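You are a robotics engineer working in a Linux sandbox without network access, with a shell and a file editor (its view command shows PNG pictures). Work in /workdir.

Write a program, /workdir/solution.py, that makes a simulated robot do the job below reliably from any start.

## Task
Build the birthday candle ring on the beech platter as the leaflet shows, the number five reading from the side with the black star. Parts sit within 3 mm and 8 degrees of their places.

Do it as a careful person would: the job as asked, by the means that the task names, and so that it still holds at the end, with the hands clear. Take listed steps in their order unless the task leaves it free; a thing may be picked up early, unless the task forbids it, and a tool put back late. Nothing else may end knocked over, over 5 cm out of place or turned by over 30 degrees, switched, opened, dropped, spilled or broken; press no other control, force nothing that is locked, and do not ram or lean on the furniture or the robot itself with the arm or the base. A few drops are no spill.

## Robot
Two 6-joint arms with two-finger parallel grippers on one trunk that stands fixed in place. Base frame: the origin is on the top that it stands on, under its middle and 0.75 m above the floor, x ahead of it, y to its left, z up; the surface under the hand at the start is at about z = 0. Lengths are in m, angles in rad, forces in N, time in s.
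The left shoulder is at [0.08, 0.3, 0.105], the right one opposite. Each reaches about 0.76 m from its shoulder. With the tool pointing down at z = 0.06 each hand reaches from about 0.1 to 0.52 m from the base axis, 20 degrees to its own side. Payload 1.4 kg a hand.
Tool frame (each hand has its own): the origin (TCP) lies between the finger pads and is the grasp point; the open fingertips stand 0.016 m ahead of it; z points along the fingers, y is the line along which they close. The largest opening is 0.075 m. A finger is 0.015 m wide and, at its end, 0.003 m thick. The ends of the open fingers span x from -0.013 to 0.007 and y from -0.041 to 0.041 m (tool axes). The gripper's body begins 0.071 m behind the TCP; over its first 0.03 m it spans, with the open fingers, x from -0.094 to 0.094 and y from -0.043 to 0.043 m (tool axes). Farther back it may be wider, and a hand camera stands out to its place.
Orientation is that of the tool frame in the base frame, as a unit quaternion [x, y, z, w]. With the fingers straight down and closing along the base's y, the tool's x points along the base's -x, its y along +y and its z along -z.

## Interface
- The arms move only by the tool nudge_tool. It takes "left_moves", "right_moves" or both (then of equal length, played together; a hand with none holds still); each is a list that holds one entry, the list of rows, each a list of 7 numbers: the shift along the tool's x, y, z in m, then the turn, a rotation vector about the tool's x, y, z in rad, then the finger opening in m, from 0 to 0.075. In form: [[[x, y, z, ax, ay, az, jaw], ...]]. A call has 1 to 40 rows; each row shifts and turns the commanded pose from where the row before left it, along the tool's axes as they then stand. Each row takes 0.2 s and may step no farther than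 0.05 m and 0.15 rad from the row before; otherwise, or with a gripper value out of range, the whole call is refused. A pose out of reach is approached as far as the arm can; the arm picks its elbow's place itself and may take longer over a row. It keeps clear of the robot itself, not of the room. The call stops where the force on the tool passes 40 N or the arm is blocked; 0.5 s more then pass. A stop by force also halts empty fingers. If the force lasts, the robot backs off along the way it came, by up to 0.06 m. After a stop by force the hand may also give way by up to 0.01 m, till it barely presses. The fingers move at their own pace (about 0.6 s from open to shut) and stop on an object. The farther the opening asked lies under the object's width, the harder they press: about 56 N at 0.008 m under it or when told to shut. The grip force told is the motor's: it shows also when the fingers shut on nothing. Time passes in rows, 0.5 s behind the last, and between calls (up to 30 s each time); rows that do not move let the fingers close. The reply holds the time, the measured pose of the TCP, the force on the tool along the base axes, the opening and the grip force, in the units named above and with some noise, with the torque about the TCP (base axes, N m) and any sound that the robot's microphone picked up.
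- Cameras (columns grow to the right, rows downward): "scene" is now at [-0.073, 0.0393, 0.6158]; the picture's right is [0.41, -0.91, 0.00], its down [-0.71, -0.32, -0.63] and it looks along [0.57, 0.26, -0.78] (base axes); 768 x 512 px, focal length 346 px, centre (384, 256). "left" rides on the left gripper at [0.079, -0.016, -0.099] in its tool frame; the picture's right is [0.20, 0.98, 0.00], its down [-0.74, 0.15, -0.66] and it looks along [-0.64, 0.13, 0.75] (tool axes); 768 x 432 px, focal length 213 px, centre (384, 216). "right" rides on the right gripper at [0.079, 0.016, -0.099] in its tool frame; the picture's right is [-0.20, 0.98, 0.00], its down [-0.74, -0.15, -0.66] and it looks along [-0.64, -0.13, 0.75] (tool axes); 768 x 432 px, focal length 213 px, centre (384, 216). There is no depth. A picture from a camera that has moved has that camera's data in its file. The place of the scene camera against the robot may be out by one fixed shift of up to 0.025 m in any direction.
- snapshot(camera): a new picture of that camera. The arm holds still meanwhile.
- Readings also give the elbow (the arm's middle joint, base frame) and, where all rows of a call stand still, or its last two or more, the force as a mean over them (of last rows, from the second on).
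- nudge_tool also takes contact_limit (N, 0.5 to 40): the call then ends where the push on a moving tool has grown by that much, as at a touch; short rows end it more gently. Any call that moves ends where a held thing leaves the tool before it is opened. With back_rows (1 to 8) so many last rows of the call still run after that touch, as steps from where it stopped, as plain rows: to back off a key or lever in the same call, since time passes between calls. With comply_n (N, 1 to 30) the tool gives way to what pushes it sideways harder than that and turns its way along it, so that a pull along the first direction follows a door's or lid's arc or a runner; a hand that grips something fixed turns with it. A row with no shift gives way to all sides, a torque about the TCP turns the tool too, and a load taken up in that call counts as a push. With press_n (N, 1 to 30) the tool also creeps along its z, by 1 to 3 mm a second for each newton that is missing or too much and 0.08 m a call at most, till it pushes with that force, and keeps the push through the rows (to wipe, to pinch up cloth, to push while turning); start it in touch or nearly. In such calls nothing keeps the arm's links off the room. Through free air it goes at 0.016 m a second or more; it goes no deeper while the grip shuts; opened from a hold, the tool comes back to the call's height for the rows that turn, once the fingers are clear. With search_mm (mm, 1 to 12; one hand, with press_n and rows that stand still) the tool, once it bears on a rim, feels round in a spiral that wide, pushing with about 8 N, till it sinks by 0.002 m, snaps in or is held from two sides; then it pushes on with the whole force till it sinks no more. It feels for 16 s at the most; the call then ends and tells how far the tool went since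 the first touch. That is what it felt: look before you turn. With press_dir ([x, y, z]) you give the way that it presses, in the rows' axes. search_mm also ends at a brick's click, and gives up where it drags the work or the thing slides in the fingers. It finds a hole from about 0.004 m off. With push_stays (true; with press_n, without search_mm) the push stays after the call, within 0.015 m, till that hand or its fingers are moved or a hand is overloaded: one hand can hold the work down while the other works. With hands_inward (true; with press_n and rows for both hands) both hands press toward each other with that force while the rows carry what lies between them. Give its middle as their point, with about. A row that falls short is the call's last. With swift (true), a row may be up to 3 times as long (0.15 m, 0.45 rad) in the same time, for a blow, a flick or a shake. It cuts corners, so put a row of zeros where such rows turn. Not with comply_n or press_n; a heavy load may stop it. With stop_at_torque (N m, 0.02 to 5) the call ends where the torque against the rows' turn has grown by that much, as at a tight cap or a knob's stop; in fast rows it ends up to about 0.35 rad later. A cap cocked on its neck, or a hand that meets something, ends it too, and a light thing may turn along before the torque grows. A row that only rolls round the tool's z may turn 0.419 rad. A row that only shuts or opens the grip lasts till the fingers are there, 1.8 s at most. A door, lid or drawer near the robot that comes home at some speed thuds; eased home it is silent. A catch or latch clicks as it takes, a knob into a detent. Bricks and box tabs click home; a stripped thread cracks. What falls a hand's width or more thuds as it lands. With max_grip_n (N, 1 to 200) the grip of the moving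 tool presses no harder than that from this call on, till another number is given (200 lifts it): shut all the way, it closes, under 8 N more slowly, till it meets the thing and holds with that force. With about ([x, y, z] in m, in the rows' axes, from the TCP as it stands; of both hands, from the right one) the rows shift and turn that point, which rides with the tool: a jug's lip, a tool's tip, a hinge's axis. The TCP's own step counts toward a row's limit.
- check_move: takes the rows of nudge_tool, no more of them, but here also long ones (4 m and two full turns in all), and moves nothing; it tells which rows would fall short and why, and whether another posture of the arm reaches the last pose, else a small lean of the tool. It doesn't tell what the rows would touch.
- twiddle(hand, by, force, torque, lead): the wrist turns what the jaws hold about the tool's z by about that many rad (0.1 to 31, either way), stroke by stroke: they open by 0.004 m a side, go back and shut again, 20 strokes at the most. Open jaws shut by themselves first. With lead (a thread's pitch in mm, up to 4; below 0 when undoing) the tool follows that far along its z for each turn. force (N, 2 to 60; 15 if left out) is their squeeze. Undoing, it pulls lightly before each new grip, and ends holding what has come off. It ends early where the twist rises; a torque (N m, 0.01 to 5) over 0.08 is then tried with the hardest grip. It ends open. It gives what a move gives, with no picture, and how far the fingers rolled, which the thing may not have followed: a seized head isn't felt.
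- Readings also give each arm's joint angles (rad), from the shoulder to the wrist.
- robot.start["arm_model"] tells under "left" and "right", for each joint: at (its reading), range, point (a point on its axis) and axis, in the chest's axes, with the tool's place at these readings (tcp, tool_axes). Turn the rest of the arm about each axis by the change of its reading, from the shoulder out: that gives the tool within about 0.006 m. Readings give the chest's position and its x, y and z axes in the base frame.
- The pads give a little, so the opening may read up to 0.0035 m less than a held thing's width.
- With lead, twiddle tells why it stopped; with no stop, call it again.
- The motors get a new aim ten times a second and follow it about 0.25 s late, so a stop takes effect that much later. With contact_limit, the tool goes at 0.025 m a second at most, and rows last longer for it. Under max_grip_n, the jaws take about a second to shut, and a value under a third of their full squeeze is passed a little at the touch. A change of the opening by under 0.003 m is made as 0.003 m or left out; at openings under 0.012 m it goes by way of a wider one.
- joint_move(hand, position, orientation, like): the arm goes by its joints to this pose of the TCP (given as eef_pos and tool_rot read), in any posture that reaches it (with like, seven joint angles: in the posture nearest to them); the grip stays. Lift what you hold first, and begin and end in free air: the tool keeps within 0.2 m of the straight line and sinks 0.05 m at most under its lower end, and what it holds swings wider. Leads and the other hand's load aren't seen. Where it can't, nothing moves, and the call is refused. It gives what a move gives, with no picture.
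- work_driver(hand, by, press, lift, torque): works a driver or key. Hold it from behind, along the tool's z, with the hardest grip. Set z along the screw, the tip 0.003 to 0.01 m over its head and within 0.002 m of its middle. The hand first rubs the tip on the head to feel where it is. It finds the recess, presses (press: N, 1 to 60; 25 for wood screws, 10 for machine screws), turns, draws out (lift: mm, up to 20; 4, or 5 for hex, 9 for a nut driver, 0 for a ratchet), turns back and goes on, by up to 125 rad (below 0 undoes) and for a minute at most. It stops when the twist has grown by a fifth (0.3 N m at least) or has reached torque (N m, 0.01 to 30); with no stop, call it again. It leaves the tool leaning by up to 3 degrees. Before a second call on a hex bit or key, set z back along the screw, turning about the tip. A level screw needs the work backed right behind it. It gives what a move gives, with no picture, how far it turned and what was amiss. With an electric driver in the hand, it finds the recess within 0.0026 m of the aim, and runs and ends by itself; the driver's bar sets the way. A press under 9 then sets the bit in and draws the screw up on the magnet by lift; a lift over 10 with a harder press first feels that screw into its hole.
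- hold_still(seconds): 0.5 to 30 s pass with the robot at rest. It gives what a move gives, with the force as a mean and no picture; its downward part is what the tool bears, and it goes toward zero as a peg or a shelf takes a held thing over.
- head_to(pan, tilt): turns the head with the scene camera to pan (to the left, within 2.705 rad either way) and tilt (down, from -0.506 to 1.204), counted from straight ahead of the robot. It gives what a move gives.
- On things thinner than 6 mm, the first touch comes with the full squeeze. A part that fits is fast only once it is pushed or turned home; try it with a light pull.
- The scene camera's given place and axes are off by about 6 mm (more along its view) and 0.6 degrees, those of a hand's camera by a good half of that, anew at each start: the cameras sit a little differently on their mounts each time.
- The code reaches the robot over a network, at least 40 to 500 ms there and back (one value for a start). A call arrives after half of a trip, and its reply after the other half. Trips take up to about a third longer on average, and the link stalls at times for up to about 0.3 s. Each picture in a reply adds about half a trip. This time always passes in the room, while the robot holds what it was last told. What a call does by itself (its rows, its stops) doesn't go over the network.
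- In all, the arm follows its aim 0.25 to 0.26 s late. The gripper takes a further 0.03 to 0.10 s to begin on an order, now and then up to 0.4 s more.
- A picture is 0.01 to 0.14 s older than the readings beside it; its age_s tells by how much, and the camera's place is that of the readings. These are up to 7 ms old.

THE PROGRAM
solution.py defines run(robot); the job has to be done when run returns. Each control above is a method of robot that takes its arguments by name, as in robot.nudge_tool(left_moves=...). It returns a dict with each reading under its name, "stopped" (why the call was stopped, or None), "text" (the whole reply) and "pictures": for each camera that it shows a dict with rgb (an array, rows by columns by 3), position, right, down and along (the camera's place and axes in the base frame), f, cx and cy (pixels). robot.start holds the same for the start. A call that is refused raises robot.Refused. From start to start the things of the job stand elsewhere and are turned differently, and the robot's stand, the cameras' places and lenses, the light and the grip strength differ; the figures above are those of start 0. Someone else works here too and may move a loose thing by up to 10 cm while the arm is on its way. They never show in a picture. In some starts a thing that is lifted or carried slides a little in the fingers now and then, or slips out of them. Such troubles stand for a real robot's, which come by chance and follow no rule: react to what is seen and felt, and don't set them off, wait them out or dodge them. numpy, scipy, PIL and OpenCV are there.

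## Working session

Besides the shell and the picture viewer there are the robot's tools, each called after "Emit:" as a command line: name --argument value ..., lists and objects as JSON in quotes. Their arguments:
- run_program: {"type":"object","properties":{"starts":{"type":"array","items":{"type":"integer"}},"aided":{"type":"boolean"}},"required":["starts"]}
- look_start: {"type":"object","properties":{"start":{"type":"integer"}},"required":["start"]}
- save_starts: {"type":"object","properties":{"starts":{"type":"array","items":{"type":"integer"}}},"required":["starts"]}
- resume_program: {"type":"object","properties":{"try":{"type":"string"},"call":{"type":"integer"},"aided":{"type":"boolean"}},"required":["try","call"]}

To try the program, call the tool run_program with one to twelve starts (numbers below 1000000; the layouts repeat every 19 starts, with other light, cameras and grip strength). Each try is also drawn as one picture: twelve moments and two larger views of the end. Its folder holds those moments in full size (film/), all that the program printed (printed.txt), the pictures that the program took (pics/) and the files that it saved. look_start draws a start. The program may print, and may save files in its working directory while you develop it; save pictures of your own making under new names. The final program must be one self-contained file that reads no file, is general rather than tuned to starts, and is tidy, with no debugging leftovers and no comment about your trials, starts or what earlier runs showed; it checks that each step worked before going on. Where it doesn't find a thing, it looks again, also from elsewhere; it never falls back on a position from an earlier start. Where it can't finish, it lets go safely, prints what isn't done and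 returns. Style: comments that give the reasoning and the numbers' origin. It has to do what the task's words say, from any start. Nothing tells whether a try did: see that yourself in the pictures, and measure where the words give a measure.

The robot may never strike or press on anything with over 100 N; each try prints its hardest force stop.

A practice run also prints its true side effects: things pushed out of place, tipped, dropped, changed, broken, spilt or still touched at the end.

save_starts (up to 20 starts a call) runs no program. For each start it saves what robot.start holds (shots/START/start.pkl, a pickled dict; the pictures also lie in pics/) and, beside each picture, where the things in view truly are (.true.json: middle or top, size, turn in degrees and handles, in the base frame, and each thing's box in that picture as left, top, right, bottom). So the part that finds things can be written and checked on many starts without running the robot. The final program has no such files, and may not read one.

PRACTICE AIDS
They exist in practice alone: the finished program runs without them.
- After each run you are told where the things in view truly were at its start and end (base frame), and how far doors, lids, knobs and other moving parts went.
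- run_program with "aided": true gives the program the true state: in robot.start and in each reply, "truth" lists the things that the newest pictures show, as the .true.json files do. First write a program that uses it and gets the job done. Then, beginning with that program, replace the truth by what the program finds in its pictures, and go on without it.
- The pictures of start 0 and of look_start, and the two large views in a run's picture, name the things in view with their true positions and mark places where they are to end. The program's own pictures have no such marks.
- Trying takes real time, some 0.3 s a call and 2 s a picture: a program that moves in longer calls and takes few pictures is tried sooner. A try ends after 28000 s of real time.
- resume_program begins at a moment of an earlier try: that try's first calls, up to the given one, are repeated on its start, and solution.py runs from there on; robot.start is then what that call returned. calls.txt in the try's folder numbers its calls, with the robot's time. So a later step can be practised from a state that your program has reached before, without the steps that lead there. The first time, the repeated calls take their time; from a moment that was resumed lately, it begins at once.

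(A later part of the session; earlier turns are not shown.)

```bash
cd /workdir; wc -l src/*.py; ls runs dev
```

```text
   164 src/10_kin.py
   195 src/20_shapes.py
   244 src/30_models.py
   209 src/40_vision.py
   230 src/45_finding.py
    77 src/50_calibration.py
   205 src/60_arm.py
   277 src/65_cell.py
   140 src/70_planning.py
   321 src/80_handling.py
    11 src/90_run.py
  2073 total
dev:
G.json
all8.sh
ba.py
ba2.py
ba3.py
ba4.py
build.sh
cal1.py
chk.py
chk2.py
chk3.py
chk_run.py
debug.py
ed.py
err.py
fing.py
fric.py
geo.py
grip.py
head0.py
head1.py
hy1.py
hy2.py
hy3.py
hyst_run.py
lay.py
leaf.py
lib.py
mont.py
summ.py
survey_run.py
t1.py
t10.py
t11.py
t2.py
t3.py
t4.py
t5.py
t6.py
t7.py
t8.py
t9.py
z1.py

runs:
002_start1
003_start7
004_start7
005_start2
005_start9
006_start7
007_start12
007_start2
008_start19
008_start20
009_start21
009_start22
009_start23
009_start24
009_start25
009_start26
009_start27
009_start28
009_start29
010_start30
010_start31
010_start32
010_start33
010_start34
010_start35
010_start36
010_start37
011_start40
012_start42
012_start47
012_start50
013_start57
013_start58
013_start59
013_start60
013_start64
013_start68
014_start76
014_start78
014_start79
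014_start82
014_start83
014_start87
015_start76
```

```bash
cd /workdir; cat src/10_kin.py src/30_models.py
```

```text
import cv2
import numpy as np
from scipy.spatial import ConvexHull
from scipy.spatial.transform import Rotation

MM = 1e-3
DEG = np.pi / 180
UP = np.array([0.0, 0.0, 1.0])
HANDS = ("left", "right")


# ======================================================================================
# Poses: 4x4 matrices, alone or in stacks
# ======================================================================================

def pose(position=(0, 0, 0), rotation=np.eye(3)):
    position, rotation = np.asarray(position, float), np.asarray(rotation, float)
    T = np.zeros(np.broadcast_shapes(position.shape[:-1], rotation.shape[:-2]) + (4, 4))
    T[..., :3, :3], T[..., :3, 3], T[..., 3, 3] = rotation, position, 1
    return T


def turn(axis, angle):
    """Rotation matrices about coordinate axis 0, 1 or 2."""
    angle = np.asarray(angle, float)
    i, j = (axis + 1) % 3, (axis + 2) % 3
    R = np.zeros(angle.shape + (3, 3))
    R[..., axis, axis] = 1
    R[..., i, i] = R[..., j, j] = np.cos(angle)
    R[..., j, i] = np.sin(angle)
    R[..., i, j] = -np.sin(angle)
    return R


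def level(x=0.0, y=0.0, z=0.0, yaw=0.0):
    return pose((x, y, z), turn(2, yaw))


def inv(T):
    Rt = np.swapaxes(T[..., :3, :3], -1, -2)
    return pose(-(Rt @ T[..., :3, 3:])[..., 0], Rt)


def apply(T, points):
    return points @ np.swapaxes(T[..., :3, :3], -1, -2) + (T[:3, 3] if T.ndim == 2 else T[..., None, :3, 3])


def rotvec(R):
    return Rotation.from_matrix(R).as_rotvec()


def tilt_of(T):
    """The angle between a pose's z axis and the vertical."""
    return np.arccos(np.clip(T[..., 2, 2], -1, 1))


def nudged(T, step):
    """T shifted by step[:3] and turned about its own origin by step[3:], in the outer frame's axes."""
    return pose(T[:3, 3] + step[:3], Rotation.from_rotvec(step[3:]).as_matrix() @ T[:3, :3])


def step_to(A, B):
    """The step for which nudged(A, step) is B."""
    return np.r_[B[:3, 3] - A[:3, 3], rotvec(B[:3, :3] @ A[:3, :3].T)]


def shifted(T, shift):
    return pose(T[..., :3, 3] + shift, T[..., :3, :3])


def yaw_of(T):
    return np.arctan2(T[..., 1, 0], T[..., 0, 0])


def wrap(angle):
    return (angle + np.pi) % (2 * np.pi) - np.pi


def unit(v):
    return v / np.maximum(np.linalg.norm(v, axis=-1, keepdims=True), 1e-12)


def size(v):
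    return np.linalg.norm(v, axis=-1)


# ======================================================================================
# The arm's kinematics. All figures are read off robot.start["arm_model"]. The six joints
# are counted so that both arms share one set of formulas: swing, shoulder, elbow, wrist
# pitch, wrist lean (0 = in the arm's plane) and roll.
# ======================================================================================

ARM_BASE = {"left": np.array([0.06, 0.3, 0.105]), "right": np.array([0.06, -0.3, 0.105])}
SHOULDER_OUT, UPPER_ARM, FOREARM, FOREARM_BEND, WRIST = 0.02, 0.264, 0.25224, -0.2402, 0.074
TOOL_FROM_WRIST = np.array([0.044, 0.0, 0.1663])
FINGERS_DOWN = np.diag([-1.0, 1.0, -1.0])
JOINT_MIN = np.array([-2.58, -1.535, 0.035, -1.535, -1.535, -2.059])
JOINT_MAX = np.array([2.58, 2.059, 3.054, 1.535, 1.535, 2.059])


def tool_axes(yaw, pitch=0.0, lean=0.0):
    """Fingers down with the camera looking along yaw; pitch tips the fingers that way, lean to the side."""
    return turn(2, yaw) @ turn(1, -np.asarray(pitch)) @ turn(0, lean) @ FINGERS_DOWN


def arm_frames(hand, q):
    """Frames of the six links, each with its origin on its joint's axis, then the tool's frame."""
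    q = np.moveaxis(np.asarray(q), -1, 0)
    swing = pose(ARM_BASE[hand], turn(2, q[0]))
    upper = swing @ pose((SHOULDER_OUT, 0, 0), turn(1, q[1]))
    fore = upper @ pose((0, 0, UPPER_ARM), turn(1, q[2] + FOREARM_BEND))
    pitch = fore @ pose((0, 0, FOREARM), turn(1, q[3] - FOREARM_BEND - np.pi))
    lean = pitch @ pose((0, 0, -WRIST), turn(0, q[4]))
    roll = lean @ pose((0, 0, 0), turn(2, q[5]))
    return swing, upper, fore, pitch, lean, roll, roll @ pose(FINGERS_DOWN @ TOOL_FROM_WRIST, FINGERS_DOWN)


def tool_pose(hand, q):
    return arm_frames(hand, q)[-1]


def joint_room(q):
    """How far (rad) joint angles stay inside their limits; < 0: out of reach. A nearly straight elbow can't
    follow small moves: its room is the reach left until it is bent by only 0.2 rad, in forearm lengths."""
    bend = np.maximum(q[..., 2] + FOREARM_BEND, 0)
    return np.minimum(np.minimum(q - JOINT_MIN, JOINT_MAX - q).min(-1), (bend ** 2 - 0.2 ** 2) / 4)


def joints_for(hand, T):
    """Elbow-up joint angles for tool poses; with a straight elbow where they are too far away."""
    R = T[..., :3, :3] @ FINGERS_DOWN
    centre = T[..., :3, 3] - T[..., :3, :3] @ TOOL_FROM_WRIST - ARM_BASE[hand]
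    swing = np.arctan2(centre[..., 1], centre[..., 0])
    R = turn(2, -swing) @ R
    lean = -np.arcsin(np.clip(R[..., 1, 2], -1, 1))
    pitch = np.arctan2(R[..., 0, 2], R[..., 2, 2])
    roll = np.arctan2(R[..., 1, 0], R[..., 1, 1])
    out = np.hypot(centre[..., 0], centre[..., 1]) - SHOULDER_OUT + WRIST * np.sin(pitch)
    high = centre[..., 2] + WRIST * np.cos(pitch)
    cos_bend = (out ** 2 + high ** 2 - UPPER_ARM ** 2 - FOREARM ** 2) / (2 * UPPER_ARM * FOREARM)
    bend = np.arccos(np.clip(cos_bend, -1, 1))
    shoulder = np.arctan2(out, high) - np.arctan2(FOREARM * np.sin(bend), UPPER_ARM + FOREARM * np.cos(bend))
    elbow = bend - FOREARM_BEND
    return np.stack([swing, shoulder, elbow, pitch + np.pi - shoulder - elbow, lean, roll], -1)


def read_pose(reply, hand):
    return pose(reply[hand + "_eef_pos"], Rotation.from_quat(reply[hand + "_tool_rot"]).as_matrix())


def rows_along(poses, jaws):
    """The rows of nudge_tool that lead from each pose to the next."""
    rows = []
    for A, B, jaw in zip(poses, poses[1:], np.broadcast_to(jaws, len(poses) - 1)):
        D = inv(A) @ B
        rows.append([float(v) for v in (*D[:3, 3], *rotvec(D[:3, :3]), jaw)])
    return rows


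def straight(A, B, max_shift=0.03, max_turn=0.12):
    """Poses on the straight way from A to B, both included."""
    step = step_to(A, B)
    count = int(max(1, np.ceil(size(step[:3]) / max_shift), np.ceil(size(step[3:]) / max_turn)))
    return [nudged(A, step * k / count) for k in range(count + 1)]


# ======================================================================================
# The kit and its parts. Sizes (mm) were measured by fitting these models to hand-camera
# pictures from many sides. The program works in the kit's frame: origin on the table
# under the platter's middle, x away from the black star, y to the left, z up.
# ======================================================================================

BOARD_TOP, PLATTER_TOP, SLOT_TOP, PEG_TOP, QUARTER_THICK = 11.0, 29.2, 41.1, 34.2, 18.0
RING_RADIUS = 83.0      # pegs below and holes above share this circle, 45 degrees apart
QUARTER_OUT = 76.0      # a quarter's own origin lies this far from its arc's centre, under its centroid
STEM = 10.0             # cups and figures stand on round stems of this length
BORE = 14.0             # how deep a candle goes into its cup


def on_ring(degrees, radius=RING_RADIUS):
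    return radius * np.cos(degrees * DEG), radius * np.sin(degrees * DEG)


def slot_frame(x, y, z0, z1, rim):
    return Prism(box(-5 - rim, 5 + rim, -15 - rim, 15 + rim) + (x, y), z0, z1, sharp="top sides",
                 holes=[box(-5.25, 5.25, -15.25, 15.25) + (x, y)])


def rack(outline, top, holes, radius):
    return Prism(outline, BOARD_TOP, top, holes=[circle(radius, *hole) for hole in holes], sharp="top sides")


CUP_RACK, CANDLE_RACK = [(-110, 102 + 54 * k) for k in range(5)], [(-66, -140 - 44 * k) for k in range(5)]
FIGURE_RACK, FIVE_RACK = [(-132, -170 - 73 * k) for k in range(3)], [(-132, -95)]
BOARD = Body(Shape([
    Prism(box(-159.7, 139.3, -339.5, 339.5), 0, BOARD_TOP, sharp="top"),
    slot_frame(*FIVE_RACK[0], BOARD_TOP, 22.2, 5.7),
    rack(box(-124.7, -95.2, 85.1, 334.7), 21.2, CUP_RACK, 8.3),
    rack(box(-78.7, -53.3, -330.8, -125.2), 27, CANDLE_RACK, 6.7),
    rack(box(-146.7, -117.3, -332.4, -153.3), 21, FIGURE_RACK, 8.4),
], spacing=1.5 * MM), np.eye(4))
STAR = np.array([on_ring(36 * k, 5.4 if k % 2 else 12.8) for k in range(10)]) + (-42, 0)
PLATTER = Shape([
    Prism(circle(110), BOARD_TOP, PLATTER_TOP, sharp="top", rounded=(0, 1.8)),
    Prism(STAR, PLATTER_TOP - 0.4, PLATTER_TOP + 0.4, sharp="top"),
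    slot_frame(0, 0, PLATTER_TOP, SLOT_TOP, 6.4),
    *[Prism(circle(7.9, *on_ring(22.5 + 45 * k)), PLATTER_TOP, PEG_TOP, sharp="top") for k in range(8)],
], spacing=1.5 * MM)
KIT = [BOARD, Body(PLATTER, np.eye(4))]   # as it is handed over; the platter lies loose and may shift

# Flat figures are drawn as seen from the front (the star's side): u to the right, v up.
UPRIGHT = pose(rotation=[[0, 0, -1], [-1, 0, 0], [0, 1, 0]])
ACROSS_FACES, ACROSS_SIDES = turn(2, 90 * DEG), np.eye(3)   # frames whose y is the fingers' closing line
ON_BACK, ON_FRONT, ON_HEAD = turn(1, 90 * DEG), turn(1, -90 * DEG), turn(1, 180 * DEG)


def mirrored(half):
    half = np.array(half, float)
    return np.r_[half, (half * (-1, 1))[half[:, 0] > 0][::-1]]


def flat(outline, thickness, paint="wood"):
    return Prism(outline, -thickness / 2, thickness / 2, paint, frame=UPRIGHT)


class Kind:
    """One kind of part. Its own z points up when it is in place, with the origin in its foot.
    rests: how it can stand or lie on a flat top, the upright way first.
    grips: where the pads may take it: (point in mm, frame whose y they close along, width in mm, cost).
    rack: the holes (mm) that are meant to hold it on the board.
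    turns: in how many steps of a full turn about z it looks the same (24 stands for round)."""

    def __init__(self, name, paint, prisms, rests, grips, turns, rack=()):
        self.name, self.paint, self.shape, self.grips, self.turns = name, paint, Shape(prisms), grips, turns
        self.spins = pose(rotation=turn(2, np.arange(turns) * 2 * np.pi / turns))
        self.skin = np.vstack([prism.skin(3 * MM) for prism in prisms])
        points = np.random.default_rng(0).uniform(self.shape.low, self.shape.high, (4000, 3))
        depth = np.min([prism.distance(points) for prism in prisms if prism.paint == paint], 0)
        self.core = points[depth < -1.5 * MM][:80]   # well inside the painted volume
        self.rests = [self.resting(R) for R in rests]
        self.leanings = [self.resting(turn(1, a * DEG)) for a in range(15, 180 if turns > 1 else 360, 15)]
        self.seats = [level(x * MM, y * MM, BOARD_TOP * MM) for x, y in rack]

    def alike(self, T, like):
        """Of the poses in which the part looks as it does at T, the one that is nearest to `like`."""
        R = T[:3, :3].T @ like[:3, :3]
        angle, step = np.arctan2(R[1, 0] - R[0, 1], R[0, 0] + R[1, 1]), 2 * np.pi / self.turns
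        return T @ level(yaw=angle if self.turns > 2 else step * round(angle / step))

    def resting(self, R):
        """The pose with this attitude that has the middle over the origin and the lowest point at z = 0."""
        return pose((*-(R @ self.shape.middle)[:2], -(self.skin @ R[2]).min()), R)


def quarter(paint):
    arcs = np.r_[circle(100, -QUARTER_OUT, 0, -44.4, 44.4), circle(66.1, -QUARTER_OUT, 0, 44.4, -44.4)]
    holes = [circle(8.15, *np.subtract(on_ring(a), (QUARTER_OUT, 0))) for a in (-22.5, 22.5)]
    grips = [((*np.subtract(on_ring(a, 83), (QUARTER_OUT, 0)), 10), turn(2, (90 + a) * DEG), 34, abs(a) / 20)
             for a in (0, -12, 12)]
    return Kind(paint + " quarter", paint, [Prism(arcs, 0, QUARTER_THICK, paint, holes, rounded=(0.9, 0))], [np.eye(3)], grips, 1)


def stem(paint):
    return Prism(circle(7.8), 0, STEM, paint, rounded=(1.2, 0))


def figure(name, paint, outline, thickness, widest):
    prisms = [flat(outline, thickness, paint), Prism(circle(11), STEM, 14, rounded=(0.8, 0)), stem("wood")]
    grips = [((0, 0, 27), ACROSS_FACES, thickness, 0), ((0, 0, 36), ACROSS_FACES, thickness, 0.3),
             ((0, 0, widest[0]), ACROSS_SIDES, widest[1], 3)]
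    return Kind(name, paint, prisms, [np.eye(3), turn(1, 97 * DEG)], grips, 2, FIGURE_RACK)   # the collar props it


PETALS = np.array([(13.1 + 6.6 * abs(np.cos(3 * a))) * np.array([np.sin(a), np.cos(a)]) + (0, 30.5)
                   for a in np.arange(-160, 161, 5) * DEG])
DIGIT = np.r_[[(-14.6, 44.5), (-14.6, 77.9), (15.8, 77.9), (15.8, 68.4), (-5.4, 68.4)],
              circle(18.8, -0.9, 37.2, 103, -154), circle(9.1, -0.9, 37.2, -154, 125)]

RED, YELLOW, BLUE, GREEN = QUARTERS = [quarter(paint) for paint in ("red", "yellow", "blue", "green")]
HEART = figure("heart", "pink", mirrored([(2, 14), (11.2, 23.8), (17, 29.5), (19.5, 34.8), (20.1, 37.5), (18.7, 42.1),
                                          (14.9, 45.7), (11.1, 46.9), (6.8, 46.7), (3.2, 44.4), (0, 39.8)]), 12, (37, 40))
TREE = figure("tree", "teal", mirrored([(18.5, 14.7), (6.7, 27.5), (13.5, 27.5), (3.9, 39.5), (8.5, 39.5), (0, 52.2)]),
              11.7, (16, 37))
FLOWER = figure("flower", "orange", np.r_[PETALS, [(5, 14), (-5, 14)]], 11.5, (40, 35))
FIVE = Kind("five", "purple",
            [flat(DIGIT, 11.7, "purple"), flat(box(-19, 19, 13.7, 19.9), 13.7), flat(box(-14.5, 14.5, 0, 13.7), 9)],
            [np.eye(3), ON_BACK, ON_FRONT],
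            [((0, 0, 48), ACROSS_FACES, 11.7, 0), ((0, 0, 54), ACROSS_FACES, 11.7, 0.3),
             ((0, -0.6, 73), ACROSS_SIDES, 30.4, 3), ((0, 0, 18), ACROSS_SIDES, 38, 3.5)], 1, FIVE_RACK)
CUP = Kind("cup", "brass", [Prism(circle(12), STEM, 26.2, "brass", [circle(6.1)], rounded=(0.7, 0)), stem("brass")],
           [np.eye(3), ON_BACK, ON_HEAD], [((0, 0, 19.5), ACROSS_SIDES, 24, 0)], 24, CUP_RACK)
CANDLE = Kind("candle", "wax", [Prism(circle(6.1), 0, 65.8, "wax", sharp="sides bottom"), Cone(6.1, 65.8, 75, "wax")],
              [np.eye(3), ON_BACK], [((0, 0, 38), ACROSS_SIDES, 12, 0), ((0, 0, 54), ACROSS_SIDES, 12, 0.4)], 24,
              CANDLE_RACK)


class Part(Body):
    def __init__(self, kind, T):
        super().__init__(kind.shape, T)
        self.kind, self.place = kind, None   # place: the Place that it has been put in


class Place:
    """Where a part is to go: at `seat` on the thing in the place `on`, or in the kit's frame.
    depth: how far (mm) the part sinks from the first touch of the rims until it is home."""

    def __init__(self, name, kind, seat, depth, on=None):
        self.name, self.kind, self.seat, self.depth, self.on, self.part = name, kind, seat, depth * MM, on, None

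    @property
    def pose(self):
        return self.on.part.pose @ self.seat if self.on else self.seat

    @property
    def is_open(self):
        return self.part is None and self.on.part is not None

    def takes(self, T):
        """Whether a part at T is in this place: within two thirds of the 3 mm and 8 degrees allowed."""
        miss = step_to(T, self.kind.alike(self.pose, T))
        return size(miss[:3]) < 2 * MM and size(miss[3:]) < 5.3 * DEG


def leaflet_steps(platter):
    """The places in the order of the leaflet's steps 2 to 7; step 1 is the bare platter. Angles count
    to the left from the side opposite the star."""
    base = Place("platter", None, np.eye(4), 0)
    base.part = platter
    ring = {a: Place(kind.name, kind, level(*np.multiply(on_ring(a, QUARTER_OUT), MM), PLATTER_TOP * MM, a * DEG),
                     PEG_TOP - PLATTER_TOP, base) for kind, a in ((RED, 45), (YELLOW, -45), (BLUE, 135), (GREEN, -135))}

    def hole(kind, a):
        middle = min(ring, key=lambda b: abs(a - b))
        x, y = on_ring(a - middle)
        seat = level(*np.array([x - QUARTER_OUT, y, QUARTER_THICK - STEM]) * MM, -middle * DEG)   # parallel to the five
        return Place(f"{kind.name} at {a} degrees", kind, seat, STEM, ring[middle])

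    five = Place("five", FIVE, level(z=PLATTER_TOP * MM), SLOT_TOP - PLATTER_TOP, base)
    cups = [hole(CUP, a) for a in (22.5, -22.5, 67.5, -67.5, -157.5)]
    figures = [hole(FLOWER, 157.5), hole(TREE, -112.5), hole(HEART, 112.5)]
    candles = [Place("candle in the " + cup.name, CANDLE, level(z=(26 - BORE) * MM), BORE, cup) for cup in cups]
    return [*ring.values(), five, *cups, *figures, *candles]


# ======================================================================================
# The hand and the arm as solids, measured from the cameras' pictures of each other.
# ======================================================================================

OPEN = 0.075
MOUNT = {"left": pose(np.array([79.06, -16.47, -100.0]) * MM, Rotation.from_rotvec([-0.5997, -0.4871, 1.3038]).as_matrix()),
         "right": pose(np.array([79.12, 16.33, -98.6]) * MM, Rotation.from_rotvec([-0.5142, -0.6323, 1.6894]).as_matrix())}

# A finger is a wedge with a flat front. Sections across it (tool axes, mm): z, x of its back, thickness.
FINGER_FRONT = 6.7
FINGER = np.array([(15.9, -4.7, 2.55), (0, -18.5, 5.3), (-11, -28.5, 7.3), (-38, -53.3, 18.6), (-45, -70, 24),
                   (-52, -90, 28), (-72, -97, 28)])
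FINGER_HULLS = [Hull([(x, w, z) for z, back, thick in FINGER[k:k + 2] for x in (FINGER_FRONT, back) for w in (0, thick)])
                for k in range(len(FINGER) - 1)]
PALM_HULL = Hull([(x, y, z) for x in (-97, 13) for y in (-47, 47) for z in (-57, -190)])


def finger_balls():
    """Rows of x, y, z, radius on the finger at +y, less than a candle's width apart. The radius is the
    room that the finger needs: 2 mm at the tip, more higher up, where a lean of the hand tells more."""
    balls = []
    for z in (15.9, 11, 5, -2, -10, -19, -28, -38, -46, -54, -66):
        back, thick = (np.interp(-z, -FINGER[:, 0], FINGER[:, k]) for k in (1, 2))
        balls += [(x, w, z, 2 + 0.06 * (15.9 - z)) for w in np.linspace(0, thick, 2 + (thick > 15))
                  for x in np.linspace(back, FINGER_FRONT, int((FINGER_FRONT - back) / (9 - z / 5)) + 2)]
    return np.array(balls) * MM


FINGER_BALLS = finger_balls()
PALM_BALLS = np.array([(x, y, -80, 28) for x in (-77, -44, -11) for y in (-26, 0, 26)]          # rails
                      + [(-44, 0, z, 38) for z in (-115, -145, -175)]                           # motors
                      + [(x, 0, -114, 18) for x in (10, 35, 60)]) * MM                          # camera stalk


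def ball_row(start, end, radius):
    centres = np.linspace(start, end, int(size(np.subtract(end, start)) / 35) + 2)
    return np.c_[centres, np.full(len(centres), radius)] * MM


# Balls in the frames of arm_frames: column, upper arm, forearm and wrist.
LINK_BALLS = [ball_row((0, 0, -85), (0, 0, -50), 38),
              np.r_[ball_row((0, 0, 0), (0, 0, 25), 44), ball_row((0, 0, 70), (0, 0, 220), 32)],
              np.r_[ball_row((0, 0, 0), (-60, 0, 10), 48), ball_row((-47, 0, 60), (-9, 0, 215), 35)],
              np.r_[ball_row((0, 0, 0), (0, 0, -25), 42), ball_row((55, 0, -74), (0, 0, -74), 42)]]
POLE = Shape([Prism(circle(65, -10, 0), 0, 700)], spacing=0.02)   # the head's, in the base frame


def hand_balls(hand, jaw):
    """Rows of x, y, z, radius in the tool's frame."""
    finger = FINGER_BALLS + (0, jaw / 2, 0, 0)
    camera = np.r_[MOUNT[hand][:3, 3] + (0.01, 0, -0.011), 0.025]
    return np.vstack([finger, finger * (1, -1, 1, 1), PALM_BALLS, camera])


def moved_balls(T, balls):
    centres = apply(T, balls[:, :3])
    return np.concatenate([centres, np.broadcast_to(balls[:, 3:], centres.shape[:-1] + (1,))], -1)


def pair_clearance(a, b):
    """The least gap between two sets of balls; the first may be a stack of sets."""
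    squares = (a[..., :3] ** 2).sum(-1)[..., None] + (b[..., :3] ** 2).sum(-1)[..., None, :]
    squares = squares - 2 * a[..., :3] @ np.swapaxes(b[..., :3], -1, -2)
    return (np.sqrt(np.maximum(squares, 0)) - a[..., 3:] - b[..., None, :, 3]).min((-1, -2))
```

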